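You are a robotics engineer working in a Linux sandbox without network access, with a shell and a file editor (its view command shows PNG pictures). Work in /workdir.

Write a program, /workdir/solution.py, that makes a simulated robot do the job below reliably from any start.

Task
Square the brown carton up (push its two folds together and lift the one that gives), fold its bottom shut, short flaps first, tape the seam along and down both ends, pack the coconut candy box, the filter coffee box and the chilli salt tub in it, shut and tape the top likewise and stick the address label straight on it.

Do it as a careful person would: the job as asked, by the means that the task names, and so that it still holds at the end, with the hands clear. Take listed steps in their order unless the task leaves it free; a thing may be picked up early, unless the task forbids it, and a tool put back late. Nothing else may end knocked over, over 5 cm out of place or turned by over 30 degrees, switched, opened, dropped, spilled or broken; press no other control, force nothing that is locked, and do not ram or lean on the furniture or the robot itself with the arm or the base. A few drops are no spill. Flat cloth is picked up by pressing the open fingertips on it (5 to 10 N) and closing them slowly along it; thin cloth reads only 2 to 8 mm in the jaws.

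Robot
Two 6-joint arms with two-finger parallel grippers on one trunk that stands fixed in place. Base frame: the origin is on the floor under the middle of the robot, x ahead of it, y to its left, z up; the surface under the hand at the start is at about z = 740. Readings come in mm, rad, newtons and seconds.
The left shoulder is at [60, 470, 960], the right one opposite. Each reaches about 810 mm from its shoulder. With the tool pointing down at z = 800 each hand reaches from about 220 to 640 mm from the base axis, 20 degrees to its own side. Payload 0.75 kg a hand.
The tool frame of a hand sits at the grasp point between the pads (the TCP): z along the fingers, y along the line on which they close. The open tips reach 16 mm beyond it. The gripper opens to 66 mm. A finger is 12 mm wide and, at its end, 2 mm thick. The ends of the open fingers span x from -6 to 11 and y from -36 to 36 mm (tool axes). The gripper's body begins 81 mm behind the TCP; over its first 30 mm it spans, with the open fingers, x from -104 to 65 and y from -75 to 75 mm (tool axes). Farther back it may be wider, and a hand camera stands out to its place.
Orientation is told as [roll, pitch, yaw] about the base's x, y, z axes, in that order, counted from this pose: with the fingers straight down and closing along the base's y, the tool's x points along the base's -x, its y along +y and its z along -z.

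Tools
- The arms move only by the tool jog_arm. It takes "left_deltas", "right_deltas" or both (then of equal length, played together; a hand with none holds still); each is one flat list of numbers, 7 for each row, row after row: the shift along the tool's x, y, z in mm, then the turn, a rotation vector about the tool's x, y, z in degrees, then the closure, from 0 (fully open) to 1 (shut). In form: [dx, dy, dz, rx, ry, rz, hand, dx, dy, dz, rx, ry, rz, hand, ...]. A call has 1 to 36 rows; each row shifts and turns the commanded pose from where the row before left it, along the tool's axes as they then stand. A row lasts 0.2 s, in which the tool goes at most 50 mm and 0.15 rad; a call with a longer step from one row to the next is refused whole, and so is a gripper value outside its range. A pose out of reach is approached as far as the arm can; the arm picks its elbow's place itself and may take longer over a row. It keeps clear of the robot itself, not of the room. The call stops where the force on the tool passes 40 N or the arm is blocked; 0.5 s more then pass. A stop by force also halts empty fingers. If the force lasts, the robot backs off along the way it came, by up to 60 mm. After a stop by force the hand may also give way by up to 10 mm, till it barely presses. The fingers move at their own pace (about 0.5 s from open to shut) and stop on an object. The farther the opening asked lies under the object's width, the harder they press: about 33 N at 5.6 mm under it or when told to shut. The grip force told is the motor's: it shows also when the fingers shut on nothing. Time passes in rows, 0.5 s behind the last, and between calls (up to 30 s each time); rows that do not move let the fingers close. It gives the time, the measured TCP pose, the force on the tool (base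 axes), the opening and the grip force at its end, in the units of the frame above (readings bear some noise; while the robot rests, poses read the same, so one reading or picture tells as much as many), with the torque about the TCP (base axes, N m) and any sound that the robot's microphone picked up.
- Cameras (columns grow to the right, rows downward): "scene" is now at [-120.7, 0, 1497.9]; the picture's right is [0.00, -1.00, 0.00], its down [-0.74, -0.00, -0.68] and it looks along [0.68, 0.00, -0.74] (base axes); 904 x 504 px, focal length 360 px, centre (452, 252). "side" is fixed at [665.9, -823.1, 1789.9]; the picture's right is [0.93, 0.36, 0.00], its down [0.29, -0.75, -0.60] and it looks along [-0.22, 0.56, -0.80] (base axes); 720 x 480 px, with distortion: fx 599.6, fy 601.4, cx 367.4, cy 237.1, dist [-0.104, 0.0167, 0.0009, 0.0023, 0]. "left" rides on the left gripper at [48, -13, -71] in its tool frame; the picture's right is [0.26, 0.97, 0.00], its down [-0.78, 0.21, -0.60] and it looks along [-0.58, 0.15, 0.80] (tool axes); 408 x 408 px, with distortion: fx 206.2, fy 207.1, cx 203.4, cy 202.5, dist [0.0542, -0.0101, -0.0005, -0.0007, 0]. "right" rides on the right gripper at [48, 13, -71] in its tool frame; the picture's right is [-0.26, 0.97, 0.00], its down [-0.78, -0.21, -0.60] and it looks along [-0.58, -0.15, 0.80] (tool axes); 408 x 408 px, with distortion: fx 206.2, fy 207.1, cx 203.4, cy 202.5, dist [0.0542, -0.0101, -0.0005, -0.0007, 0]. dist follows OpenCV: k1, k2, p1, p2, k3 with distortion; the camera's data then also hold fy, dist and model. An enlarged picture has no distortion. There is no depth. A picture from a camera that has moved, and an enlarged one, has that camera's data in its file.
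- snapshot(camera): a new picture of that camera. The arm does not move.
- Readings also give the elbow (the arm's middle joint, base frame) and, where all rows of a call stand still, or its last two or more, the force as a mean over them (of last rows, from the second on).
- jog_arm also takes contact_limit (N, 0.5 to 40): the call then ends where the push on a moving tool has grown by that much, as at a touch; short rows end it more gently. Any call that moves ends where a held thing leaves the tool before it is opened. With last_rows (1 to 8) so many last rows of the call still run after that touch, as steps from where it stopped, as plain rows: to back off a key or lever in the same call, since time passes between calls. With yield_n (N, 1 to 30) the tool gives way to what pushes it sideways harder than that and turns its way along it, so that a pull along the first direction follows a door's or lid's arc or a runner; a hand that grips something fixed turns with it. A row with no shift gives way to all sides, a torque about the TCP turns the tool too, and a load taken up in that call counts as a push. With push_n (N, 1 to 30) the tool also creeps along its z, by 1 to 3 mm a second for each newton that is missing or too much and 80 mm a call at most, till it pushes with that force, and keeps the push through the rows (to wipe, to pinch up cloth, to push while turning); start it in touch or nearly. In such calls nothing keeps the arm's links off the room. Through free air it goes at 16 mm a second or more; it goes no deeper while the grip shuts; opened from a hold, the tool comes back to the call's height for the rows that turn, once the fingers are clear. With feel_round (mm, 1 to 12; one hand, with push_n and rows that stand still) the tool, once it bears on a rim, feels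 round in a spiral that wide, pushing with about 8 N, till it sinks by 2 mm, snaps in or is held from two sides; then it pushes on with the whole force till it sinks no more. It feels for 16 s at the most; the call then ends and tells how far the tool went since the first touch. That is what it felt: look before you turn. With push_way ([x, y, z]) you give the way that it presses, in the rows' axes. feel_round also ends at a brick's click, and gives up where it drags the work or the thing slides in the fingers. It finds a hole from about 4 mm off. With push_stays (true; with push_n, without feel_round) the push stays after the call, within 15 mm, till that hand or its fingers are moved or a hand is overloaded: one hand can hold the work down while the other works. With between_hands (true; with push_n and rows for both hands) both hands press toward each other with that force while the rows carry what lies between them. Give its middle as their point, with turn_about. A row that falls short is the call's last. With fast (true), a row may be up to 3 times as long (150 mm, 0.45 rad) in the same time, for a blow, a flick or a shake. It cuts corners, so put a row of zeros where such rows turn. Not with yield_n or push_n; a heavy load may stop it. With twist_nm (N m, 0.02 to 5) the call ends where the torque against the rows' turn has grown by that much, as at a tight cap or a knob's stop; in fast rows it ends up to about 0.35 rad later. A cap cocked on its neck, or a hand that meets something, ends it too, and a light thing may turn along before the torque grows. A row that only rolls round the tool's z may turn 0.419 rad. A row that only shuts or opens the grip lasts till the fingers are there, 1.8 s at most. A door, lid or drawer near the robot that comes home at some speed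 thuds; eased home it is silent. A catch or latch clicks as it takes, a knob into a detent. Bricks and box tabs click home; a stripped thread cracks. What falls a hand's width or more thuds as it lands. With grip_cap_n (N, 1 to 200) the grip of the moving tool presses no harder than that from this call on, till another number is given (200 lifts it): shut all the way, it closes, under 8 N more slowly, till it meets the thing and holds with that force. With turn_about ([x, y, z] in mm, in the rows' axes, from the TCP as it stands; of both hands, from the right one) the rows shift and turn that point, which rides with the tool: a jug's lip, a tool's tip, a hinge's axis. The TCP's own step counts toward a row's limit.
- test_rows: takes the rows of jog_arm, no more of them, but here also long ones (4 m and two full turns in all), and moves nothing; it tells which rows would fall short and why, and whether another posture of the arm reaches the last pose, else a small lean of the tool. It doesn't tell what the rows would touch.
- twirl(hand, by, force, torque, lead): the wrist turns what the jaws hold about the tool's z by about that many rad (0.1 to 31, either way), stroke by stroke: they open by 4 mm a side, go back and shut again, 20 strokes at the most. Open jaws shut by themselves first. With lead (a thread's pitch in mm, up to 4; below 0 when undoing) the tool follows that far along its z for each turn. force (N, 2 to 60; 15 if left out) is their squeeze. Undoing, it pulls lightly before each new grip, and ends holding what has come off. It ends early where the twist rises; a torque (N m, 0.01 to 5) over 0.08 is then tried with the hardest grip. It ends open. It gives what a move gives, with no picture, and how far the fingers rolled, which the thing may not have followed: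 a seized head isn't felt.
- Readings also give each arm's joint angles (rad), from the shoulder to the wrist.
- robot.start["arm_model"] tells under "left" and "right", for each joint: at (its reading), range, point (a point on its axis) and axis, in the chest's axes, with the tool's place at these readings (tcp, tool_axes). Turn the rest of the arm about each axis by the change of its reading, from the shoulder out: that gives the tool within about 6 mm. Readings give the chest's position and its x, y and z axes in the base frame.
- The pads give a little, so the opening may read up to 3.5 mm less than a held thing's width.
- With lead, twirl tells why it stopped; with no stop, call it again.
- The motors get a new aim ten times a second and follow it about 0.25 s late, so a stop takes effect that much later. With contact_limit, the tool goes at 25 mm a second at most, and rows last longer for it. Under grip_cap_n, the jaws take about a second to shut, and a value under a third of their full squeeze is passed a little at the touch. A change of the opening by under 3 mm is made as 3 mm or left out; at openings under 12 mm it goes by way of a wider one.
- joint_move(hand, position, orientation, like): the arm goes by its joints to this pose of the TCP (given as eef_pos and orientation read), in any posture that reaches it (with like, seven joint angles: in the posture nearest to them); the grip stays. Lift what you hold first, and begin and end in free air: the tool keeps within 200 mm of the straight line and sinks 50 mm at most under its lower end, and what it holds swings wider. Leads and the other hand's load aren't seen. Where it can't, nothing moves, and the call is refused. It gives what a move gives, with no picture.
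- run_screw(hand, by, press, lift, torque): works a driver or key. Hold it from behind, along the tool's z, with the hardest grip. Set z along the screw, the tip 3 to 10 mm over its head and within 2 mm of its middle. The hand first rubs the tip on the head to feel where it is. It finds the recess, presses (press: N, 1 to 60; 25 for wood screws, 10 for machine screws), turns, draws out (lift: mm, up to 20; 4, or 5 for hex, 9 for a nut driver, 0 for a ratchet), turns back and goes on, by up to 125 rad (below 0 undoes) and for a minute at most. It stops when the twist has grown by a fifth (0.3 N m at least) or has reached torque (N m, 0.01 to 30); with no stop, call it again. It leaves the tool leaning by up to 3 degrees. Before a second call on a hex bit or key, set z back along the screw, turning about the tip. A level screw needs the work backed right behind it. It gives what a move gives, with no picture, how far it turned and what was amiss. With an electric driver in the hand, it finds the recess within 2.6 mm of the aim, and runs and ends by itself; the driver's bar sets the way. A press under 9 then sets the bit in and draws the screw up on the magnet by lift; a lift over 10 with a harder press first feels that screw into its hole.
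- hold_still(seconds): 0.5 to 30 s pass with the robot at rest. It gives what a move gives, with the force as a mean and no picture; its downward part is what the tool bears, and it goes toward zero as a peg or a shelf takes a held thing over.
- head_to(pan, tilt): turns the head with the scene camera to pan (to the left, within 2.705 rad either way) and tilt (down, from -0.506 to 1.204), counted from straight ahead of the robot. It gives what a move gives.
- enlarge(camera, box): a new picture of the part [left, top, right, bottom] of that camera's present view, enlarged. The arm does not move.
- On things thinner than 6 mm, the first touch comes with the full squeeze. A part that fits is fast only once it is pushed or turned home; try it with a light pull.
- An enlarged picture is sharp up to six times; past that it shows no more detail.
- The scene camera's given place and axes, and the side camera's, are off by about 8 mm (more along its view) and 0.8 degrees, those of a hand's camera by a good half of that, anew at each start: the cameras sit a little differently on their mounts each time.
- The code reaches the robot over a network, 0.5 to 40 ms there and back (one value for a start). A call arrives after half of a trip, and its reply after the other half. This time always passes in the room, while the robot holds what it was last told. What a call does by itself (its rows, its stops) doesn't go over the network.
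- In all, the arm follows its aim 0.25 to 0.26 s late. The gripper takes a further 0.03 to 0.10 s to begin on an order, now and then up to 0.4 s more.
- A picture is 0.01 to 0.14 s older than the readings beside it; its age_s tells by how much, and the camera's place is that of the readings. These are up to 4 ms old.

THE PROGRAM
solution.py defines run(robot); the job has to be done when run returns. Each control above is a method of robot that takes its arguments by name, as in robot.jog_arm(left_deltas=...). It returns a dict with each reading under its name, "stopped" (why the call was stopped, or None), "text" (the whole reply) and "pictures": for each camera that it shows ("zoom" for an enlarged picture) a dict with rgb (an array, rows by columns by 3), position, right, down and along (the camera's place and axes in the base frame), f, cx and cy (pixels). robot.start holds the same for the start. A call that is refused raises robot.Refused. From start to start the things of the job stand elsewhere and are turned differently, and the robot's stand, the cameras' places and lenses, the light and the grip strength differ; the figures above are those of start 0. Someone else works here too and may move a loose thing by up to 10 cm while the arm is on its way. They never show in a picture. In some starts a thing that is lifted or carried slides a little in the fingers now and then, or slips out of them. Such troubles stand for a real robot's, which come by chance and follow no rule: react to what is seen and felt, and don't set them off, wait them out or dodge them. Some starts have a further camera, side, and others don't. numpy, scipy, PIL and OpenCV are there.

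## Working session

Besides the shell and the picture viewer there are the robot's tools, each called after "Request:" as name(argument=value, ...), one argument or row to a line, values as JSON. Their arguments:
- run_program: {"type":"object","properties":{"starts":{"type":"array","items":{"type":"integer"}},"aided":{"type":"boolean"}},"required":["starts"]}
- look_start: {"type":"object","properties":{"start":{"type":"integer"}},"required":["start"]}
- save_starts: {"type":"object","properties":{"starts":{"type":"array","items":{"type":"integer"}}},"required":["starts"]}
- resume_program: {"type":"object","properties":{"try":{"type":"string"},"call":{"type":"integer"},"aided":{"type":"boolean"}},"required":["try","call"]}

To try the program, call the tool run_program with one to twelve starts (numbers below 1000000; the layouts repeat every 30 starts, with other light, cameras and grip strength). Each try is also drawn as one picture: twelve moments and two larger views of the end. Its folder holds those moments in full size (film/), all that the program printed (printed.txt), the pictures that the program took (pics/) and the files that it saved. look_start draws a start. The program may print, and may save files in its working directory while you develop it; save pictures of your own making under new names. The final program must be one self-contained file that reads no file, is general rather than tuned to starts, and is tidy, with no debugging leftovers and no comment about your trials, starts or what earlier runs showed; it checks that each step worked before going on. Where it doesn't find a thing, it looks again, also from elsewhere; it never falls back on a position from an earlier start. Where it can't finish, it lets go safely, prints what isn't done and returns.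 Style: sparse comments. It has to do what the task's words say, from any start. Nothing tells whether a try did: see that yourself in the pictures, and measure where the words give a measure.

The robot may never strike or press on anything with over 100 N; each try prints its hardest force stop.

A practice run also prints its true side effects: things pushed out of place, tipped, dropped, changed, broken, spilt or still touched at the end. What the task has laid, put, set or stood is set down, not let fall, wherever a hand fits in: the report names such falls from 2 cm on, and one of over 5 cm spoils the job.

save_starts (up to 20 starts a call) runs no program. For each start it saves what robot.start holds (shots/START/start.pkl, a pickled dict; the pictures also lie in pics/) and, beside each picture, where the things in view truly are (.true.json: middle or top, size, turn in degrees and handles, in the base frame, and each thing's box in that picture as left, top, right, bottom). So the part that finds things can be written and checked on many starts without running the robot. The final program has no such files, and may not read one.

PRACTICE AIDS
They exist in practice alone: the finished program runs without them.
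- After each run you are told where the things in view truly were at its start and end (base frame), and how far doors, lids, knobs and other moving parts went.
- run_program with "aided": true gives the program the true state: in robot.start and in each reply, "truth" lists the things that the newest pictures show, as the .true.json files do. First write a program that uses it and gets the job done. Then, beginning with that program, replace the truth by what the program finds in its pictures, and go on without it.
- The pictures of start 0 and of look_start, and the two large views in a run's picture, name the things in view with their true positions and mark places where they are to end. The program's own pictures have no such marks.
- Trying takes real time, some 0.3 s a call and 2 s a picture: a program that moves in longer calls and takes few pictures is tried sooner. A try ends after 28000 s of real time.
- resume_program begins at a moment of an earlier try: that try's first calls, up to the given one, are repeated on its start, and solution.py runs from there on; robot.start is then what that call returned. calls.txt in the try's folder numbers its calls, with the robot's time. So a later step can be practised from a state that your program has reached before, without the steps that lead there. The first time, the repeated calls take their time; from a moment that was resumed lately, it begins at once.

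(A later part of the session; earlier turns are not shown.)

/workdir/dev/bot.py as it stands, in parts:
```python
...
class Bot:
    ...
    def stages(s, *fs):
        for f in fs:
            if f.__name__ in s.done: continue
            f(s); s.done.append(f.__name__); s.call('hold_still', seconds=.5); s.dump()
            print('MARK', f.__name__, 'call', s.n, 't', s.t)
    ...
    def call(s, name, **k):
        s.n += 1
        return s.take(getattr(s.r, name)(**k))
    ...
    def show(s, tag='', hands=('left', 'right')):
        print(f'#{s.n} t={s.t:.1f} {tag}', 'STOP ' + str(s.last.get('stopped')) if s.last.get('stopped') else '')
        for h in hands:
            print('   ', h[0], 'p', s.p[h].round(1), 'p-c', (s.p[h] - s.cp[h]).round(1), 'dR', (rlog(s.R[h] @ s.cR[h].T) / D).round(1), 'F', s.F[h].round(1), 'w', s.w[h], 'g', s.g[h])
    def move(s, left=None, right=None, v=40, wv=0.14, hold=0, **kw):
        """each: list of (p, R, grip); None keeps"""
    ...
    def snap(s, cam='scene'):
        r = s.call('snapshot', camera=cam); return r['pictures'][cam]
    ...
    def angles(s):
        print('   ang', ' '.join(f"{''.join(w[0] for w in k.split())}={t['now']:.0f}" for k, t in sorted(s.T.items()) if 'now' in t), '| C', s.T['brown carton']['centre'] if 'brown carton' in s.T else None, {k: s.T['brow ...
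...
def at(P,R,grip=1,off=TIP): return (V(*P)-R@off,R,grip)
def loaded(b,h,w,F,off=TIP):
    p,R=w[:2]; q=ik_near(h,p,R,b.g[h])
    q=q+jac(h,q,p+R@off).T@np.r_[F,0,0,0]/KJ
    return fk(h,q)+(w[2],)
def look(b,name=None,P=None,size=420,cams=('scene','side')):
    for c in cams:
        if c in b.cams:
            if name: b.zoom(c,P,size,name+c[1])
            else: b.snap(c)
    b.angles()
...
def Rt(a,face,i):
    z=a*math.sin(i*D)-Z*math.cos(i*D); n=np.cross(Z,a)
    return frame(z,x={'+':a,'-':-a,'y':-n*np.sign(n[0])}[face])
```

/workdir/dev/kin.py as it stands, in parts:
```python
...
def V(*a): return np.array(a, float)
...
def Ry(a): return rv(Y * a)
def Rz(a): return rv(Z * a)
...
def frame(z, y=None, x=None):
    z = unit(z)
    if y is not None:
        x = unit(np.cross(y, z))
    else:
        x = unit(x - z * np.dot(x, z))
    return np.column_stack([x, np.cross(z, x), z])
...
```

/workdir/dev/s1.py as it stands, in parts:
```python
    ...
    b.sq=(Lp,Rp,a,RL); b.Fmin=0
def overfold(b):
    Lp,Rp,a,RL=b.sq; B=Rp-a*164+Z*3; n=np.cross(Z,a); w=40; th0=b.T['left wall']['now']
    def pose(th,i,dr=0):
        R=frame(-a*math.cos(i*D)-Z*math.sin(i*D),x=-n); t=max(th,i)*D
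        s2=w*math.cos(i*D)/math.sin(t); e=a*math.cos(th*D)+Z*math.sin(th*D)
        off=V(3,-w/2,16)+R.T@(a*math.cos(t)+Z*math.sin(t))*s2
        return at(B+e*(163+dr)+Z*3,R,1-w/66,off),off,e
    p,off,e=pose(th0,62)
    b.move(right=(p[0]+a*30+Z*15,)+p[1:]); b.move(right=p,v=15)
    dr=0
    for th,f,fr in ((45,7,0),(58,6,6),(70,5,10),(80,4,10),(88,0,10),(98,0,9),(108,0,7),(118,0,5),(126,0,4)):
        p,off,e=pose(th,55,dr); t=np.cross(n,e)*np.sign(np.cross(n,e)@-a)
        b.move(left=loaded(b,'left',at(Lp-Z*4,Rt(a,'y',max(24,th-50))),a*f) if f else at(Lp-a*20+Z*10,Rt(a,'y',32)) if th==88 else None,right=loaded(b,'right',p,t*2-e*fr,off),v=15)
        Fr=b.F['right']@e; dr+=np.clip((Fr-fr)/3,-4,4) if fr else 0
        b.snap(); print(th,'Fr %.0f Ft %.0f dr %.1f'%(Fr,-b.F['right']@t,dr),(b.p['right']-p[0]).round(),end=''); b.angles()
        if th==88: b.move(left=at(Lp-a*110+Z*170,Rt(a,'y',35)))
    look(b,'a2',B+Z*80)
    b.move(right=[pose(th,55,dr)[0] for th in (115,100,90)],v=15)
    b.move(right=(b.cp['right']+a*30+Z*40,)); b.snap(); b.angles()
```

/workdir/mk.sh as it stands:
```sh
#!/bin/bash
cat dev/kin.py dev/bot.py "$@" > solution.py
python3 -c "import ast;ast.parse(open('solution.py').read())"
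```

```bash
cd /workdir; cat dev/kin.py; ls runs; cat st.py; cat mont.py
```

```text
import math
import numpy as np
import cv2
from scipy.spatial.transform import Rotation as Rot
np.set_printoptions(precision=2, suppress=True, linewidth=200)
R0 = np.diag([-1., 1., -1.])
X, Y, Z = np.eye(3)
D = math.pi / 180
def V(*a): return np.array(a, float)
def unit(v):
    v = np.asarray(v, float); return v / np.linalg.norm(v)
def rv(v): return cv2.Rodrigues(np.asarray(v, float).reshape(3, 1))[0]
def rlog(R): return Rot.from_matrix(R).as_rotvec()
def Rx(a): return rv(X * a)
def Ry(a): return rv(Y * a)
def Rz(a): return rv(Z * a)
def from_rpy(o): return Rot.from_euler('xyz', o).as_matrix() @ R0
def to_rpy(R): return Rot.from_matrix(R @ R0).as_euler('xyz')
def frame(z, y=None, x=None):
    z = unit(z)
    if y is not None:
        x = unit(np.cross(y, z))
    else:
        x = unit(x - z * np.dot(x, z))
    return np.column_stack([x, np.cross(z, x), z])
SH = {'left': V(60, 470, 960), 'right': V(60, -470, 960)}
SG = {'left': V(-1, 1, 1, -1, 1, -1), 'right': np.ones(6)}
LO = V(-3.054, -1.815, 0.035, -3.054, -1.832, -3.054)
HI = V(3.054, 1.221, 3.106, 3.054, 2.199, 3.054)
UP = V(59.55, 0, 300); LU = np.linalg.norm(UP); AU = math.atan2(UP[0], UP[2])
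def fk(side, g, full=False):
    R = Rz(g[0]) @ Ry(g[1]); e = SH[side] + R @ UP
    R = R @ Ry(g[2]); w = e + R[:, 2] * 300
    R = R @ Rz(g[3]) @ Ry(g[4]) @ Rz(g[5]); p = w + R[:, 2] * 200
    return (p, R, e, w) if full else (p, R)
def ik(side, p, R):
    """both wrist branches; empty if out of reach"""
    w = p - R[:, 2] * 200 - SH[side]
    r, d = math.hypot(w[0], w[1]), np.linalg.norm(w)
    c = (d * d - LU * LU - 9e4) / (600 * LU)
    if abs(c) > 1: return []
    b = math.acos(c)
    g1 = math.atan2(w[1], w[0])
    g2 = math.atan2(r, w[2]) - math.atan2(300 * math.sin(b), LU + 300 * c) - AU
    g3 = b + AU
    M = (Rz(g1) @ Ry(g2 + g3)).T @ R
    g5 = math.acos(max(-1, min(1, M[2, 2])))
    out = []
    for s in (1, -1):
        out.append(V(g1, g2, g3, math.atan2(s * M[1, 2], s * M[0, 2]), s * g5, math.atan2(s * M[2, 1], -s * M[2, 0])))
    return out
def ik_near(side, p, R, g):
    s = ik(side, p, R)
    return min(s, key=lambda q: np.abs(q - g).sum()) if s else None
def jac(side, g, at=None):
    p, R, e, w = fk(side, g, True)
    at = p if at is None else at
    A = Rz(g[0]); B = A @ Ry(g[1] + g[2]); C = B @ Rz(g[3])
    ax = [Z, A[:, 1], A[:, 1], B[:, 2], C[:, 1], R[:, 2]]
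    pt = [SH[side], SH[side], e, w, w, w]
    return np.array([np.r_[np.cross(a, at - o) / 1000, a] for a, o in zip(ax, pt)]).T
003_start0
004_start0
005_start1
006_start14
007_start1
008_start14
009_start14
010_start14
011_start14
012_start14
013_start14
014_start14
015_start14
016_start14
017_start14
018_start18
019_start16
020_start16
021_start10
021_start16
022_start14
023_start14
024_start16
025_start16
import sys,pickle,glob
exec(open('dev/kin.py').read())
f=open(glob.glob(f'runs/{sys.argv[1]}*/state.pkl')[0],'rb'); lo,hi=int(sys.argv[2]),int(sys.argv[3])
while True:
    try:k,d=pickle.load(f)
    except EOFError:break
    if lo<=d['n']<=hi:
        print(d['n'],' | '.join(f"{h[0]} tip {(d['p'][h]+d['R'][h]@V(3,0,16)).round()} lag {(d['p'][h]-d['cp'][h]).round()} F {d['F'][h].round()} w {d['w'][h]:.0f}" for h in SH))
import sys
from PIL import Image, ImageDraw
# mont.py out cols width files...
out,cols,w=sys.argv[1],int(sys.argv[2]),int(sys.argv[3]); fs=sys.argv[4:]
ims=[Image.open(f).convert('RGB') for f in fs]
ims=[i.resize((w,int(i.height*w/i.width)),Image.LANCZOS) for i in ims]
rows=[ims[i:i+cols] for i in range(0,len(ims),cols)]
W=Image.new('RGB',(cols*w,sum(max(i.height for i in r) for r in rows)))
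y=0;k=0
for r in rows:
    for j,i in enumerate(r):
        W.paste(i,(j*w,y)); ImageDraw.Draw(W).text((j*w+3,y+2),fs[k].split('/')[-1][:-4],fill=(255,255,0)); k+=1
    y+=max(i.height for i in r)
W.save(out)
```

View /workdir/start0/pics/000_scene.png

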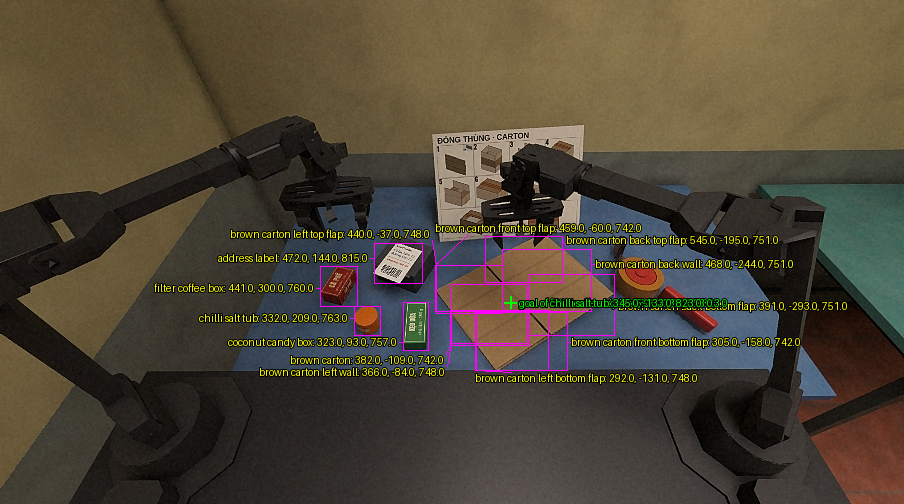

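```bash
cd /workdir; ls runs/024_start16 runs/024_start16/pics runs/024_start16/film; cat runs/024_start16/printed.txt; cat runs/025_start16/printed.txt; cat runs/011_start14/printed.txt | tail -50; ls v
```

```text
runs/024_start16:
calls.txt
film
film.png
pics
printed.txt
solution.py
state.pkl

runs/024_start16/film:
00_0s.png
01_5s.png
02_18s.png
03_27s.png
04_32s.png
05_34s.png
06_39s.png
07_42s.png
08_46s.png
09_49s.png
10_55s.png
11_57s.png

runs/024_start16/pics:
000_left.json
000_left.png
000_right.json
000_right.png
000_scene.json
000_scene.png
000_side.json
000_side.png
001_scene.json
001_scene.png
009_left.json
009_left.png
011_left.json
011_left.png
014_scene.json
014_scene.png
017_scene.json
017_scene.png
023_scene.json
023_scene.png
025_scene.json
025_scene.png
027_scene.json
027_scene.png
029_scene.json
029_scene.png
031_scene.json
031_scene.png
033_scene.json
033_scene.png
035_scene.json
035_scene.png
037_scene.json
037_scene.png
039_scene.json
039_scene.png
041_scene.json
041_scene.png
043_scene.json
043_scene.png
045_scene.json
045_scene.png
047_scene.json
047_scene.png
049_scene.json
049_scene.png
051_scene.json
051_scene.png
053_scene.json
053_scene.png
055_scene.json
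055_scene.png
sweeps 2
   ang bbf=-0 btf=-0 bw=111 fbf=0 ftf=0 lbf=-0 ltf=-0 lw=70 rbf=-0 rtf=-0 rw=69 | C [451.0, -121.0, 743.0] {'yaw': -91.0, 'tilt': 0}
   ang bbf=-0 btf=-0 bw=160 fbf=0 ftf=0 lbf=-0 ltf=-0 lw=20 rbf=-0 rtf=-0 rw=20 | C [452.0, -120.0, 742.0] {'yaw': -90.0, 'tilt': 0}
MARK crack call 15 t 22.9
72 F [7. 0. 6.] [ -7. -12.  23.] 71.0 [455.0, -117.0, 743.0] 0
84 F [5. 4. 5.] [-5. -6. 19.] 85.7 [455.0, -117.0, 743.0] 1
75 F [-6.  8.  5.] [ 2. -4. 21.] 76.7 [455.0, -117.0, 742.0] 0
60 F [-5. 10.  9.] [ 5. -6. 14.] 59.9 [455.0, -116.0, 742.0] 0
45 F [-4.  8.  8.] [ 5. -9. 11.] 42.8 [454.0, -115.0, 742.0] 0
92 F [5. 1. 2.] [-4. -3. 17.] 95.6 [455.0, -118.0, 744.0] 1
75 F [-9. 11.  5.] [ 3. -4. 24.] 78.8 [455.0, -118.0, 742.0] 0
60 F [-8. 12.  6.] [-3. -9. 16.] 59.1 [456.0, -116.0, 742.0] 0
45 F [-5. 10.  7.] [ 2. -9. 11.] 42.6 [456.0, -115.0, 742.0] 0
100 F [ 5. -0.  7.] [-4. -3. 17.] 106.6 [456.0, -124.0, 750.0] 4
75 F [-8. 11.  6.] [ 1.  1. 24.] 83.5 [456.0, -125.0, 742.0] 0
60 F [-10.  13.   5.] [ 1. -7. 16.] 60.0 [459.0, -115.0, 742.0] 0
45 F [-9. 12.  7.] [ 3. -9. 12.] 42.5 [459.0, -114.0, 742.0] 0
108 F [ 5. -2.  6.] [-0.  0.  5.] 130.7 [452.0, -159.0, 757.0] 8
75 F [-9. 11.  5.] [5. 4. 7.] 98.0 [452.0, -155.0, 742.0] 0
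60 F [-9. 11.  3.] [-1.  2. 18.] 88.4 [452.0, -155.0, 742.0] 0
STOPPED 50 stopped in row 3 (right hand): the force on the tool passed its limit at 46 N (the readings are from after the stop); the commanded pose is now the measured one
45 F [-1.  0.  0.] [-0.  1. -6.] 65.0 [471.0, -125.0, 742.0] 0
MARK law call 52 t 57.1
restored ../024_start16/state.pkl 15 ['crack']
78 F [5. 2. 6.] [-2. -5. -0.] 76.8 [451.0, -119.0, 743.0] 1
   rest 22.2 [447.0, -127.0, 742.0]
88 F [ 4. -1. -0.] [-9. -6. -0.] 90.7 [449.0, -127.0, 744.0] 1
   rest 28.6 [447.0, -131.0, 742.0]
96 F [ 3. -1.  2.] [-9. -5. -0.] 100.4 [448.0, -135.0, 746.0] 1
   rest 36.0 [448.0, -136.0, 742.0]
104 F [-1.  4.  5.] [-10. -10.   3.] 104.3 [450.0, -137.0, 746.0] 2
   rest 41.2 [450.0, -140.0, 742.0]
MARK law call 40 t 61.0
#3 t=7.0 10 0 
    l p [403.7  55.6 760.2] p-c [23.7 31.9 -3.9] dR [1.7 0.6 2.9] F [-10.8  28.6  12.7] w 0.0 g [-0.79  0.7   1.69 -0.81  0.36 -0.15]
    r p [ 403.9 -343.9  758.7] p-c [  9.8 -27.9  -3.4] dR [-0.7 -1.  -2.9] F [  2.7 -17.8  -1.4] w 0.0 g [ 0.13  0.47  2.13  0.79  0.6  -2.06]
     err [3.14 5.35 5.18] [3.9  1.23 1.72] [-0.53  1.22  1.84] [ 2.37  0.14 -3.34] {'left': array([ 0.19,  0.14, -0.12]), 'right': array([-0.27,  0.05,  0.18])}
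   ang bbf=0 btf=0 bw=178 fbf=0 ftf=0 lbf=0 ltf=0 lw=2 rbf=-0 rtf=-0 rw=2 | C [405.0, -69.0, 742.0] {'yaw': -89.0, 'tilt': 0}
#5 t=9.0 10 40 
    l p [407.2  54.7 760. ] p-c [26.3 31.8 -5.8] dR [1.7 0.7 3.1] F [-6.4 23.   8.4] w 0.0 g [-0.78  0.71  1.68 -0.81  0.36 -0.15]
    r p [ 402.3 -340.6  796.1] p-c [  8.3 -28.3  -6.2] dR [-0.6  0.1 -3.6] F [ -1.2 -17.3  -4. ] w 0.0 g [ 0.13  0.37  2.13  0.7   0.7  -1.92]
     err [6.64 4.45 4.98] [ 2.3   2.42 -0.88] [-0.76  1.19  2.22] [ 3.06  1.24 -4.38] {'left': array([ 0.26,  0.05, -0.15]), 'right': array([-0.17, -0.31, -0.22])}
   ang bbf=0 btf=0 bw=165 fbf=0 ftf=0 lbf=0 ltf=0 lw=15 rbf=-0 rtf=-0 rw=15 | C [406.0, -70.0, 742.0] {'yaw': -88.0, 'tilt': 0}
#7 t=10.6 16 40 
    l p [407.4  54.1 760.4] p-c [ 39.2  47.  -12. ] dR [2.7 0.6 4.1] F [-3.  27.4  6.7] w 0.0 g [-0.78  0.71  1.68 -0.83  0.36 -0.14]
    r p [ 408.3 -338.4  802.7] p-c [ 18.6 -44.2  -3.1] dR [-1.3 -1.4 -5.3] F [ -0.7 -25.7   2.6] w 0.0 g [ 0.13  0.36  2.13  0.74  0.69 -1.92]
     err [6.84 3.85 5.38] [8.3  4.62 5.72] [-1.19  1.43  2.69] [ 4.53  0.47 -6.48] {'left': array([ 0.37,  0.19, -0.48]), 'right': array([-0.51, -0.39, -0.19])}
   ang bbf=0 btf=0 bw=162 fbf=0 ftf=0 lbf=0 ltf=0 lw=18 rbf=-0 rtf=-0 rw=18 | C [408.0, -71.0, 742.0] {'yaw': -87.0, 'tilt': 0}
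#9 t=12.3 5 60 
    l p [407.4  52.7 760.1] p-c [16.1 16.4 -0.7] dR [0.4 0.2 2.1] F [ 0.8 10.7  4.5] w 0.0 g [-0.79  0.71  1.68 -0.81  0.35 -0.14]
    r p [ 399.2 -337.7  813.2] p-c [  2.1 -13.1  -6.4] dR [ 0.1  0.4 -2. ] F [ 2.  -8.4 -5.8] w 0.0 g [ 0.15  0.32  2.13  0.63  0.73 -1.86]
     err [6.84 2.45 5.08] [-0.8   2.69 -3.78] [-0.91  0.38  1.67] [ 2.05  0.95 -2.38] {'left': array([-0.14,  0.26, -0.21]), 'right': array([-0.09, -0.21, -0.08])}
   ang bbf=-0 btf=0 bw=159 fbf=0 ftf=0 lbf=-0 ltf=0 lw=21 rbf=0 rtf=-0 rw=21 | C [406.0, -72.0, 743.0] {'yaw': -89.0, 'tilt': 1}
#11 t=13.5 35 
    r p [ 405.1 -325.1  839.1] p-c [  5.1 -19.1  -3.9] dR [ 0.1  0.2 -2.7] F [ -1.7 -12.   -1.5] w 0.0 g [ 0.2   0.26  2.08  0.54  0.78 -1.71]
   ang bbf=-0 btf=0 bw=148 fbf=1 ftf=0 lbf=-0 ltf=0 lw=32 rbf=0 rtf=-0 rw=32 | C [405.0, -73.0, 742.0] {'yaw': -89.0, 'tilt': 0}
#13 t=15.0 60 
    r p [ 408.9 -273.9  890.7] p-c [  8.9 -15.8   3.8] dR [ 0.6 -1.  -2.4] F [ -1.8 -11.    5.5] w 0.0 g [ 0.34  0.19  1.98  0.47  0.87 -1.48]
   ang bbf=-0 btf=0 bw=120 fbf=1 ftf=0 lbf=-0 ltf=0 lw=60 rbf=0 rtf=-0 rw=60 | C [405.0, -74.0, 743.0] {'yaw': -89.0, 'tilt': 1}
#15 t=16.9 90 
    r p [ 421.9 -216.8  913.8] p-c [ 21.9 -33.7   6.8] dR [-0.3 -1.5 -4.2] F [ -4.7 -19.    8.6] w 0.0 g [ 0.47  0.24  1.81  0.39  0.91 -1.24]
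   ang bbf=0 btf=-0 bw=94 fbf=1 ftf=0 lbf=-0 ltf=0 lw=86 rbf=0 rtf=-0 rw=86 | C [411.0, -88.0, 742.0] {'yaw': -86.0, 'tilt': 0}
#18 t=18.3 105 
    r p [ 400.9 -150.2  904.2] p-c [ 0.9 -5.9  2.3] dR [ 0.1 -0.2 -0.5] F [-6.5 -6.5  1.9] w 0.0 g [ 0.63  0.32  1.72  0.39  0.9  -1.15]
   ang bbf=0 btf=0 bw=63 fbf=1 ftf=0 lbf=-0 ltf=0 lw=117 rbf=0 rtf=0 rw=117 | C [417.0, -162.0, 742.0] {'yaw': -83.0, 'tilt': 0}
#20 t=19.5 120 
    r p [ 409.8 -121.3  895.1] p-c [  9.8 -13.2   8.2] dR [ 0.3 -0.6 -1.6] F [ -3.7 -10.7   6.7] w 0.0 g [ 0.67  0.4   1.63  0.37  0.89 -1.08]
   ang bbf=0 btf=0 bw=57 fbf=1 ftf=0 lbf=-0 ltf=0 lw=123 rbf=0 rtf=0 rw=123 | C [429.0, -179.0, 742.0] {'yaw': -81.0, 'tilt': 0}
   ang bbf=0 btf=0 bw=94 fbf=2 ftf=0 lbf=-0 ltf=0 lw=86 rbf=0 rtf=0 rw=86 | C [417.0, -240.0, 744.0] {'yaw': -80.0, 'tilt': 2}
   ang bbf=0 btf=0 bw=94 fbf=3 ftf=0 lbf=-0 ltf=0 lw=86 rbf=0 rtf=0 rw=86 | C [417.0, -240.0, 744.0] {'yaw': -80.0, 'tilt': 3}
a.png
b.png
gun0.png
gun1.png
gun2.png
m0.png
m1.png
```

```bash
cd /workdir; cat > dev/e7.py <<'EOF'
def notch(B,a,th,i,dr=0,w=40):
    n=np.cross(Z,a)
    R=frame(-a*math.cos(i*D)-Z*math.sin(i*D),x=-n); t=max(th,i)*D
    s2=w*math.cos(i*D)/math.sin(t); e=a*math.cos(th*D)+Z*math.sin(th*D)
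    off=V(3,-w/2,16)+R.T@(a*math.cos(t)+Z*math.sin(t))*s2
    return at(B+e*(163+dr)+Z*3,R,1-w/66,off),off,e
def law(b):
    Lp,Rp,a,RL=b.sq; n=np.cross(Z,a)
    for top in (125,135,145):
        C=V(*b.T['brown carton']['centre']); a=Rz(b.T['brown carton']['yaw']*D)@X; B=C+a*110+Z*5; Lp=V(*(C-a*113)[:2],Lp[2])
        th0=b.T['left wall']['now']; p,off,e=notch(B,a,th0,62 if th0<50 else 55)
        b.move(left=at(Lp-a*5-Z*4,Rt(a,'y',max(24,th0-44))),right=(p[0]+a*30+Z*15,)+p[1:]); b.move(right=p,v=15)
        L=[];R=[]
        for th in np.linspace(th0,100,6)[1:]:
            p,off,e=notch(B,a,th,55,2 if th<90 else -2); t=np.cross(n,e)*np.sign(np.cross(n,e)@-a)
            L.append(loaded(b,'left',at(Lp-Z*4,Rt(a,'y',max(24,min(50,th-48)))),a*4)); R.append(loaded(b,'right',p,t*3,off))
        b.move(left=L,right=R,v=15); b.snap('scene'); print(top,'F',b.F['left'].round(),b.F['right'].round(),b.T['left wall']['now'],b.T['brown carton']['centre'],b.T['brown carton']['tilt'])
        p,off,e=notch(B,a,104,58,-6); b.move(right=loaded(b,'right',p,-a*3,off),v=10)
        b.move(left=at(Lp-a*130+Z*40,Rt(a,'y',50))); b.snap('scene'); print('  left off','F',b.F['right'].round(),b.T['left wall']['now'],b.T['brown carton']['centre'],b.T['brown carton']['tilt'])
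        R=[]
        for th in np.linspace(104,top,5)[1:]:
            p,off,e=notch(B,a,th,58+(th-104)*.5,-5); R.append(loaded(b,'right',p,-a*2,off))
        b.move(right=R,v=15); b.snap('scene'); print('  top','F',b.F['right'].round(),b.T['left wall']['now'],b.T['brown carton']['centre'],b.T['brown carton']['tilt'])
        b.move(right=[notch(B,a,th,58,dr)[0] for th,dr in ((top-15,5),(top-30,10),(top-45,20),(top-60,30),(top-70,70))],v=15)
        b.snap('scene'); print('   rest',b.T['left wall']['now'],b.T['brown carton']['centre'])
        b.call('hold_still',seconds=10); b.snap('scene'); print('   rest',b.T['left wall']['now'],b.T['brown carton']['centre'])
        if b.T['left wall']['now']>85: break
def run(robot):
    b=Bot(robot); b.stages(crack,law)
EOF
./mk.sh dev/s1.py dev/e7.py
```

```text
(no output)
```

Request:
resume_program(
  try="runs/024_start16",
  call=15,
  aided=true,
)

```text
start 16: the program ran to its end; ended at 98 s after 40 calls; force stops 0; side effects: none; picture: runs/026_start16/film.png
truly, at the start (base frame, mm): brown carton middle [450.0, -120.0, 742.0], turned -90.0 degrees; coconut candy box middle [414.0, 209.0, 757.0], turned 0.0 degrees; brown carton inside top [405.0, -120.0, 823.0], turned -90.0 degrees; filter coffee box middle [431.0, 281.0, 760.0], turned 179.0 degrees; chilli salt tub middle [314.0, 302.0, 763.0], turned 32.0 degrees; address label middle [555.0, 160.0, 815.0], turned -90.0 degrees; brown carton left bottom flap middle [363.0, -90.0, 748.0], turned to 0.0 degrees (shut 90.0, open 0.0); brown carton front bottom flap middle [359.0, -120.0, 742.0], turned to 0.0 degrees (shut 90.0, open 0.0); brown carton left wall middle [450.0, -90.0, 748.0], turned to 2.0 degrees (shut 90.0,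 open 0.0); brown carton back bottom flap middle [359.0, -280.0, 751.0], turned to 0.0 degrees (shut 90.0, open 0.0); brown carton left top flap middle [537.0, -90.0, 748.0], turned to 0.0 degrees (shut 90.0, open 0.0); brown carton back wall middle [450.0, -280.0, 751.0], turned to 178.0 degrees (shut 90.0, open 0.0); brown carton right bottom flap middle [363.0, -310.0, 745.0], turned to -0.0 degrees (shut 90.0, open 0.0); brown carton front top flap middle [541.0, -120.0, 742.0], turned to 0.0 degrees (shut 90.0, open 0.0); label feeder middle [581.0, 160.0, 777.0], turned -90.0 degrees; brown carton right wall middle [450.0, -310.0, 745.0], turned to 2.0 degrees (shut 90.0, open 0.0)
truly, at the end (base frame, mm): brown carton middle [439.0, -106.0, 742.0], turned -76.0 degrees; coconut candy box middle [409.0, 273.0, 757.0], turned 15.0 degrees; brown carton inside top [395.0, -117.0, 823.0], turned -76.0 degrees; filter coffee box middle [420.0, 329.0, 760.0], turned -165.0 degrees; chilli salt tub middle [314.0, 302.0, 763.0], turned 32.0 degrees; address label middle [539.0, 198.0, 815.0], turned -113.0 degrees; brown carton right wall middle [468.0, -222.0, 823.0], turned to 84.3 degrees (shut 90.0, open 0.0); brown carton left wall middle [413.0, -5.0, 823.0], turned to 84.3 degrees (shut 90.0, open 0.0); brown carton back wall middle [443.0, -121.0, 905.0], turned to 95.7 degrees (shut 90.0, open 0.0); brown carton left top flap middle [498.0, 16.0, 823.0], turned to -0.0 degrees (shut 90.0, open 0.0); brown carton right bottom flap middle [383.0, -243.0, 823.0], turned to -0.0 degrees (shut 90.0, open 0.0); label feeder middle [562.0, 188.0, 777.0], turned -113.0 degrees; brown carton back bottom flap middle [354.0, -144.0, 905.0], turned to 0.0 degrees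 (shut 90.0, open 0.0); brown carton right top flap middle [553.0, -200.0, 823.0], turned to -0.0 degrees (shut 90.0, open 0.0); brown carton back top flap middle [531.0, -99.0, 905.0], turned to 0.0 degrees (shut 90.0, open 0.0); brown carton left bottom flap middle [328.0, -27.0, 823.0], turned to -0.0 degrees (shut 90.0, open 0.0)
truly, parts that move: brown carton left bottom flap turns from 90 (shut) to 0 (open) degrees: 0 at the start, 0 to 0 on the way, -0 at the end; brown carton front bottom flap turns from 90 (shut) to 0 (open) degrees: 0 at the start, 0 to 0.9 on the way, 0.9 at the end; brown carton left wall turns from 90 (shut) to 0 (open) degrees: 2 at the start, 2 to 135 on the way, 84.3 at the end; brown carton back bottom flap turns from 90 (shut) to 0 (open) degrees: 0 at the start, 0 to 0 on the way, 0 at the end; brown carton left top flap turns from 90 (shut) to 0 (open) degrees: 0 at the start, 0 to 0 on the way, -0 at the end; brown carton back wall turns from 90 (shut) to 0 (open) degrees: 178 at the start, 45 to 178 on the way, 95.7 at the end; brown carton right bottom flap turns from 90 (shut) to 0 (open) degrees: -0 at the start, -0 to -0 on the way, -0 at the end; brown carton front top flap turns from 90 (shut) to 0 (open) degrees: 0 at the start, 0 to 0 on the way, 0 at the end
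restored ../024_start16/state.pkl 15 ['crack']
125 F [ 4. -2.  4.] [-10. -10.   5.] 105.6 [450.0, -128.0, 749.0] 4
  left off F [-8. -4.  2.] 108.8 [441.0, -125.0, 742.0] 0
  top F [-10.  -7.   0.] 125.1 [447.0, -117.0, 742.0] 0
   rest 61.1 [444.0, -113.0, 742.0]
   rest 61.1 [444.0, -113.0, 742.0]
135 F [0. 1. 8.] [-10. -10.   4.] 105.9 [447.0, -122.0, 748.0] 3
  left off F [-9. -5.  1.] 110.6 [436.0, -123.0, 742.0] 0
  top F [-10.  -8.   1.] 135.0 [442.0, -111.0, 742.0] 0
   rest 76.7 [441.0, -112.0, 742.0]
   rest 76.7 [441.0, -112.0, 742.0]
145 F [ 2. -1.  3.] [-10.  -8.   5.] 103.4 [442.0, -118.0, 744.0] 1
  left off F [-9. -5.  1.] 111.6 [436.0, -123.0, 742.0] 0
  top F [ -8. -10.  15.] 135.0 [447.0, -91.0, 742.0] 0
   rest 84.3 [439.0, -106.0, 742.0]
   rest 84.3 [439.0, -106.0, 742.0]
MARK law call 55 t 97.6
```

```bash
cd /workdir
cat tab.py; python3 - <<'EOF'
import json,glob
t=json.load(open(glob.glob('/workdir/shots/0/pics/*scene.true.json')[0] if glob.glob('/workdir/shots/0/pics/*scene.true.json') else glob.glob('/workdir/shots/0/*scene*.true.json')[0]))
print(type(t)); 
for x in (t if isinstance(t,list) else t['things']): 
    if 'flap' not in x['name'] and 'wall' not in x['name']: print(x)
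EOF
ls shots/0 shots/0/*
```

```text
import pickle, json, numpy as np
for s in range(30):
    d=pickle.load(open(f'shots/{s}/start.pkl','rb'))
    T={}
    for c in d['pictures']:
        for x in json.load(open(f'shots/{s}/pics/000_{c}.true.json'))['things']: T[x['name']]=x
    f=lambda n:(' '.join('%d'%v for v in T[n]['centre'])+' y%d'%T[n]['yaw']) if n in T else '-'
    sc=d['pictures']['scene']
    L=T.get('brown carton left wall'); B=T.get('brown carton back wall')
    print(s,'C',f('brown carton'),L['now'],L['pivot'],B['pivot'],'|cand',f('coconut candy box'),'|cof',f('filter coffee box'),'|tub',f('chilli salt tub'),'|lab',f('address label'),'side' in d['pictures'])
print(set(T))
<class 'dict'>
{'name': 'brown carton', 'centre': [382.0, -109.0, 742.0], 'size': [220.0, 101.0, 4.0], 'yaw': -57.0, 'tilt': 0, 'foot_top_z': [740.0, 743.0], 'box': [450, 310, 529, 345]}
{'name': 'coconut candy box', 'centre': [323.0, 93.0, 757.0], 'size': [110.0, 50.0, 34.0], 'yaw': 1.0, 'tilt': 0, 'foot_top_z': [740.0, 774.0], 'box': [403, 302, 428, 350]}
{'name': 'brown carton inside', 'top': [345.0, -133.0, 823.0], 'size': [208.0, 148.0], 'yaw': -57.0}
{'name': 'filter coffee box', 'centre': [441.0, 300.0, 760.0], 'size': [90.0, 52.0, 40.0], 'yaw': -16.0, 'tilt': 0, 'foot_top_z': [740.0, 780.0], 'box': [320, 266, 357, 306]}
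{'name': 'chilli salt tub', 'centre': [332.0, 209.0, 763.0], 'size': [54.0, 54.0, 46.0], 'yaw': -111.0, 'tilt': 0, 'foot_top_z': [740.0, 786.0], 'box': [354, 306, 380, 335]}
{'name': 'address label', 'centre': [472.0, 144.0, 815.0], 'size': [76.0, 114.0, 0.0], 'yaw': -115.0, 'tilt': 0, 'foot_top_z': [814.0, 816.0], 'box': [374, 243, 422, 283]}
shots/0/start.pkl

shots/0:
pics
start.pkl

shots/0/pics:
000_left.json
000_left.png
000_left.true.json
000_right.json
000_right.png
000_right.true.json
000_scene.json
000_scene.png
000_scene.true.json
000_side.json
000_side.png
000_side.true.json
```

```bash
cd /workdir; cat > lay.py <<'EOF'
import pickle, json, numpy as np, cv2, glob
def truth(s):
    T={}
    for f in glob.glob(f'shots/{s}/pics/000_*.true.json'):
        for x in json.load(open(f))['things']: T[x['name']]=x
    return T
if __name__=='__main__':
    W,H=300,150; im=np.full((H*6,W*5,3),255,np.uint8); names=set()
    for s in range(30):
        T=truth(s); names|=set(T); ox,oy=(s%5)*W,(s//5)*H
        P=lambda p:(int(ox+(450-p[1])/4),int(oy+(740-p[0])/4))
        def rect(c,yaw,x0,x1,y0,y1,col):
            a=np.radians(yaw); R=np.array([[np.cos(a),-np.sin(a)],[np.sin(a),np.cos(a)]])
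            cv2.polylines(im,[np.array([P(np.array(c[:2])+R@q) for q in ((x0,y0),(x1,y0),(x1,y1),(x0,y1))])],True,col,1)
        for n,col in (('coconut candy box',(0,150,0)),('filter coffee box',(0,0,200)),('chilli salt tub',(0,140,255)),('address label',(0,0,0))):
            if n in T: t=T[n]; rect(t['centre'],t['yaw'],-t['size'][0]/2,t['size'][0]/2,-t['size'][1]/2,t['size'][1]/2,col)
        t=T['brown carton']; rect(t['centre'],t['yaw'],-110,270,-131,131,(30,80,140))
        if 'red tape gun' in T:
            t=T['red tape gun']; rect(t['centre'],t['yaw'],-153,-23,-28,-6,(0,0,255)); rect(t['centre'],t['yaw'],-20,153,-62,62,(0,0,255))
        cv2.rectangle(im,(ox,oy),(ox+W,oy+H),(200,200,200)); cv2.putText(im,str(s),(ox+3,oy+14),0,.5,(0,0,0))
        for y in (0,-200,-400): cv2.drawMarker(im,P((400,y)),(255,0,0),cv2.MARKER_CROSS,5)
    cv2.imwrite('v/a.png',im); print(names)
EOF
python3 lay.py
```

```text
Traceback (most recent call last):
  File "/workdir/lay.py", line 17, in <module>
    t=T['brown carton']; rect(t['centre'],t['yaw'],-110,270,-131,131,(30,80,140))
      ~^^^^^^^^^^^^^^^^
KeyError: 'brown carton'
```

View /workdir/v/a.png

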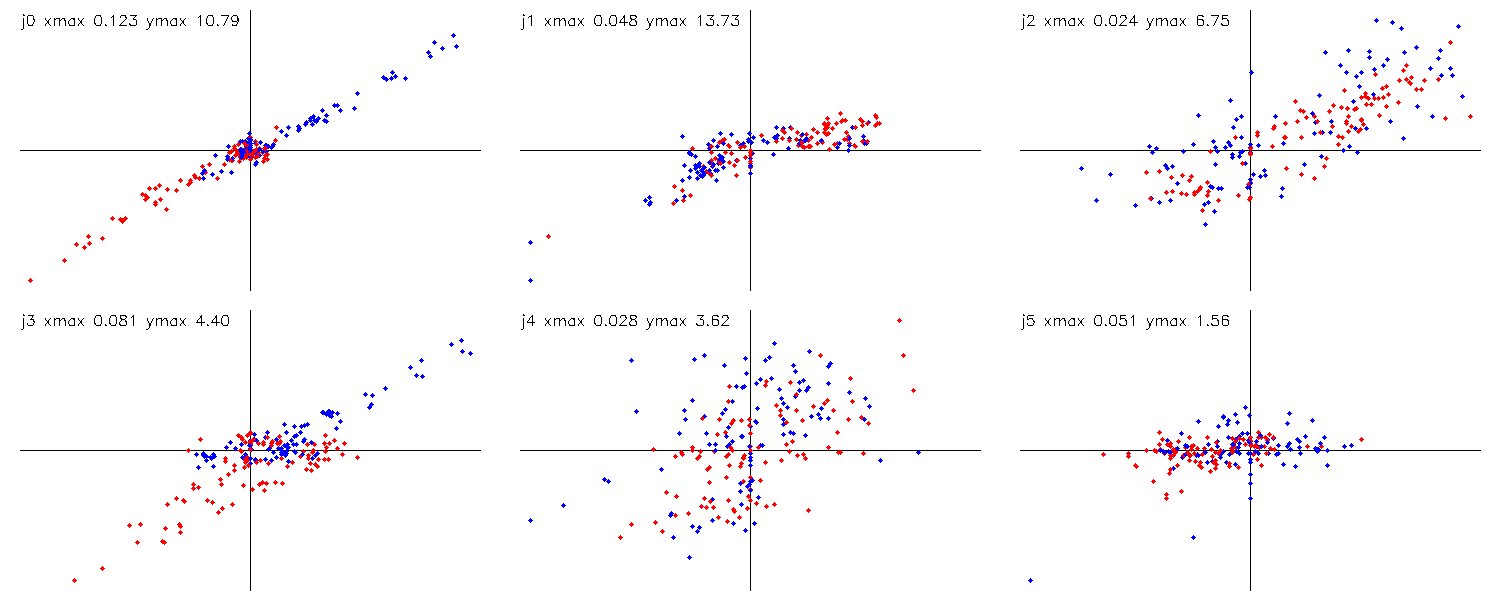

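```bash
cd /workdir; python3 - <<'EOF'
import re
s=open('lay.py').read()
s=s.replace("    return T\n","""    if 'brown carton' not in T:
        T['brown carton']=dict(centre=None)
    return T
""").replace("t=T['brown carton']; rect(t['centre'],t['yaw'],-110,270,-131,131,(30,80,140))","t=T['brown carton']\n        if t['centre']: rect(t['centre'],t['yaw'],-110,270,-131,131,(30,80,140))\n        else: print(s,[(k,v.get('centre'),v.get('pivot')) for k,v in T.items() if 'wall' in k])")
open('lay.py','w').write(s)
EOF
python3 lay.py
```

```text
8 [('brown carton left wall', [450.0, -40.0, 748.0], [450.0, -120.0, 749.0]), ('brown carton back wall', [450.0, -230.0, 751.0], [450.0, -340.0, 749.0]), ('brown carton right wall', [450.0, -260.0, 745.0], [450.0, -180.0, 743.0])]
26 [('brown carton back wall', [450.0, -280.0, 751.0], [450.0, -390.0, 749.0]), ('brown carton left wall', [450.0, -90.0, 748.0], [450.0, -170.0, 749.0]), ('brown carton right wall', [450.0, -310.0, 745.0], [450.0, -230.0, 743.0])]
{'brown carton', 'address label', 'red tape gun', 'brown carton right top flap', 'coconut candy box', 'chilli salt tub', 'brown carton back wall', 'filter coffee box', 'brown carton front top flap', 'brown carton back top flap', 'label feeder', 'brown carton inside', 'brown carton back bottom flap', 'brown carton front bottom flap', 'leaflet', 'brown carton left wall', 'brown carton left top flap', 'brown carton right bottom flap', 'brown carton right wall', 'brown carton left bottom flap'}
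```

View /workdir/v/a.png

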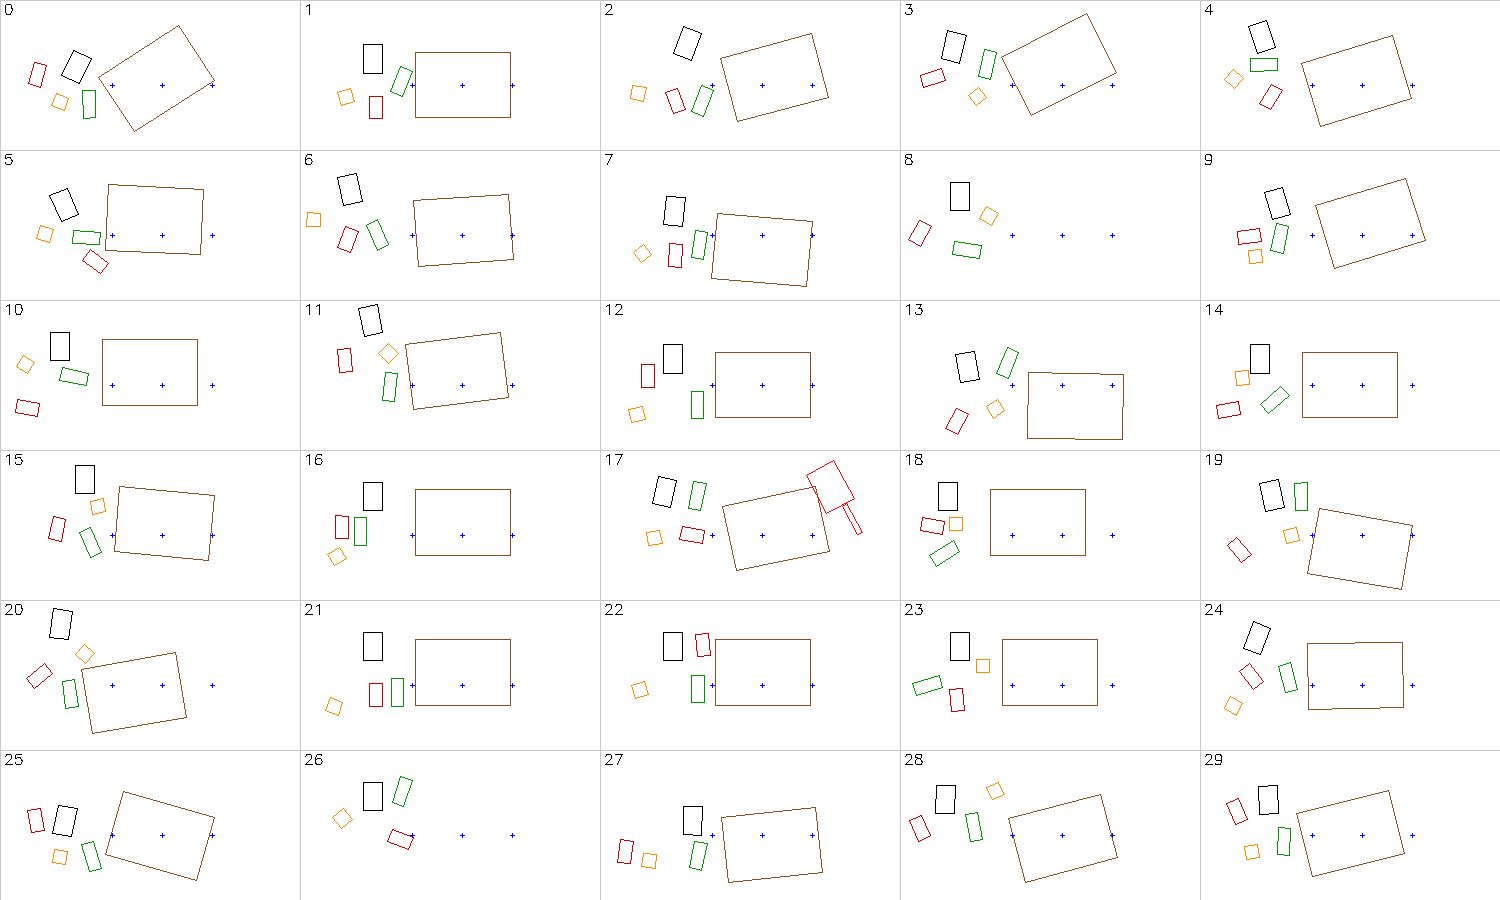

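```bash
cd /workdir; python3 - <<'EOF'
s=open('dev/s1.py').read()
open('dev/s1.py','w').write(s[:s.index('def overfold')])
EOF
cat > dev/s2.py <<'EOF'
def notch(B,a,th,i,dr=0,w=40):
    n=np.cross(Z,a)
    R=frame(-a*math.cos(i*D)-Z*math.sin(i*D),x=-n); t=max(th,i)*D
    s2=w*math.cos(i*D)/math.sin(t); e=a*math.cos(th*D)+Z*math.sin(th*D)
    off=V(3,-w/2,16)+R.T@(a*math.cos(t)+Z*math.sin(t))*s2
    return at(B+e*(163+dr)+Z*3,R,1-w/66,off),off,e
def square(b):
    Lp,Rp,a,RL=b.sq; zl=Lp[2]
    C0=V(*b.T['brown carton']['centre'][:2],0); y0=b.T['brown carton']['yaw']; C1=V(370,-240,0); y1=-90
    th0=b.T['left wall']['now']
    def geo(u):
        a=Rz((y0+(y1-y0)*u)*D)@X; C=C0+(C1-C0)*u; return a,C+a*110+Z*747,C-a*113+Z*zl
    a,B,Lp=geo(0); p,off,e=notch(B,a,th0,62)
    b.move(left=at(Lp-a*5-Z*3,RL),right=(p[0]+a*30+Z*15,)+p[1:]); b.move(right=p,v=15)
    L=[];R=[]
    for th,u,lean,h in ((40,0,24,-3),(55,0,24,-2),(65,.1,28,6),(70,.5,36,10),(75,1,42,12),(87,1,46,14),(98,1,50,16)):
        a,B,Lp=geo(u); p,off,e=notch(B,a,th,55,2 if th<90 else -2); t=-a*math.sin(th*D)+Z*math.cos(th*D)
        L.append(loaded(b,'left',at(Lp+Z*h+a*h/math.tan(th*D)*(h>0),Rt(a,'y',lean)),a*4)); R.append(loaded(b,'right',p,t*3,off))
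    b.move(left=L,right=R,v=15); b.snap('scene'); print('F',b.F['left'].round(),b.F['right'].round()); b.angles()
    p,off,e=notch(B,a,104,58,-6)
    b.move(right=loaded(b,'right',p,-a*3,off),left=at(Lp-a*25+Z*25,Rt(a,'y',50)),v=10)
    b.move(left=at(Lp-a*130+Z*140,Rt(a,'y',50)))
    R=[]
    for th in np.linspace(104,138,5)[1:]:
        p,off,e=notch(B,a,th,58+(th-104)*.5,-5); R.append(loaded(b,'right',p,-a*2,off))
    b.move(right=R,v=15); b.call('hold_still',seconds=8); b.snap('scene'); print('  top','F',b.F['right'].round()); b.angles()
    b.move(right=[notch(B,a,th,58,dr)[0] for th,dr in ((122,5),(110,10),(95,20),(85,35),(75,70))],v=15)
    b.snap('scene'); b.angles()
def ends(P,Rc,gap,inc,spin,w=44):
    """both hands on the end walls; Rc turns the pair; inc: lean of the tools; spin: where they lean to, about the long axis"""
    out={}
    for h,s in (('left',1),('right',-1)):
        R=Rc@Ry(spin*D)@frame(V(0,-s*math.cos(inc*D),-math.sin(inc*D)),x=-Z)
        out[h]=at(P+Rc@Y*s*gap,R,1-w/66)
    return out
def both(b,ws,**k): return b.move(left=[w['left'] for w in ws],right=[w['right'] for w in ws],**k)
def stand(b):
    C=b.T['brown carton']; th=b.T['left wall']['now']; Rc=Rz((C['yaw']+90)*D)
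    P=V(*C['centre'][:2],826)-Rc@Y*80*math.cos(th*D)
    w=ends(P,Rc,150,33,-45); b.move(left=w['left'],right=w['right'])
    both(b,[ends(P,Rc,118,33,-45)]); both(b,[ends(P,Rc,92,33,-45)],v=10,hold=1); b.snap(); b.angles(); b.show()
    P1=V(370,-200,740+131)
    ws=[ends(P+Z*40,Rc,92,33,-45)]+[ends(P+(P1-P)*V(u,u,0)+Z*(40+50*min(1,2*u)),Rz((C['yaw']+90)*D*(1-u))@Ry(90*u*D),92,33,-45) for u in np.linspace(0,1,7)[1:]]
    both(b,ws,v=20,wv=.1); look(b,'s1',P1); b.show()
    both(b,[ends(P1,Ry(90*D),92,33,-45)],v=10,hold=1); b.snap(); b.angles(); b.show()
    both(b,[ends(P1,Ry(90*D),125,33,-45)],v=10); both(b,[ends(P1+Z*40,Ry(90*D),170,33,-45)]); look(b,'s2',P1)
EOF
cat > dev/r.py <<'EOF'
def run(robot):
    b=Bot(robot); b.stages(crack,square,stand)
EOF
./mk.sh dev/s1.py dev/s2.py dev/r.py
```

```text
(no output)
```

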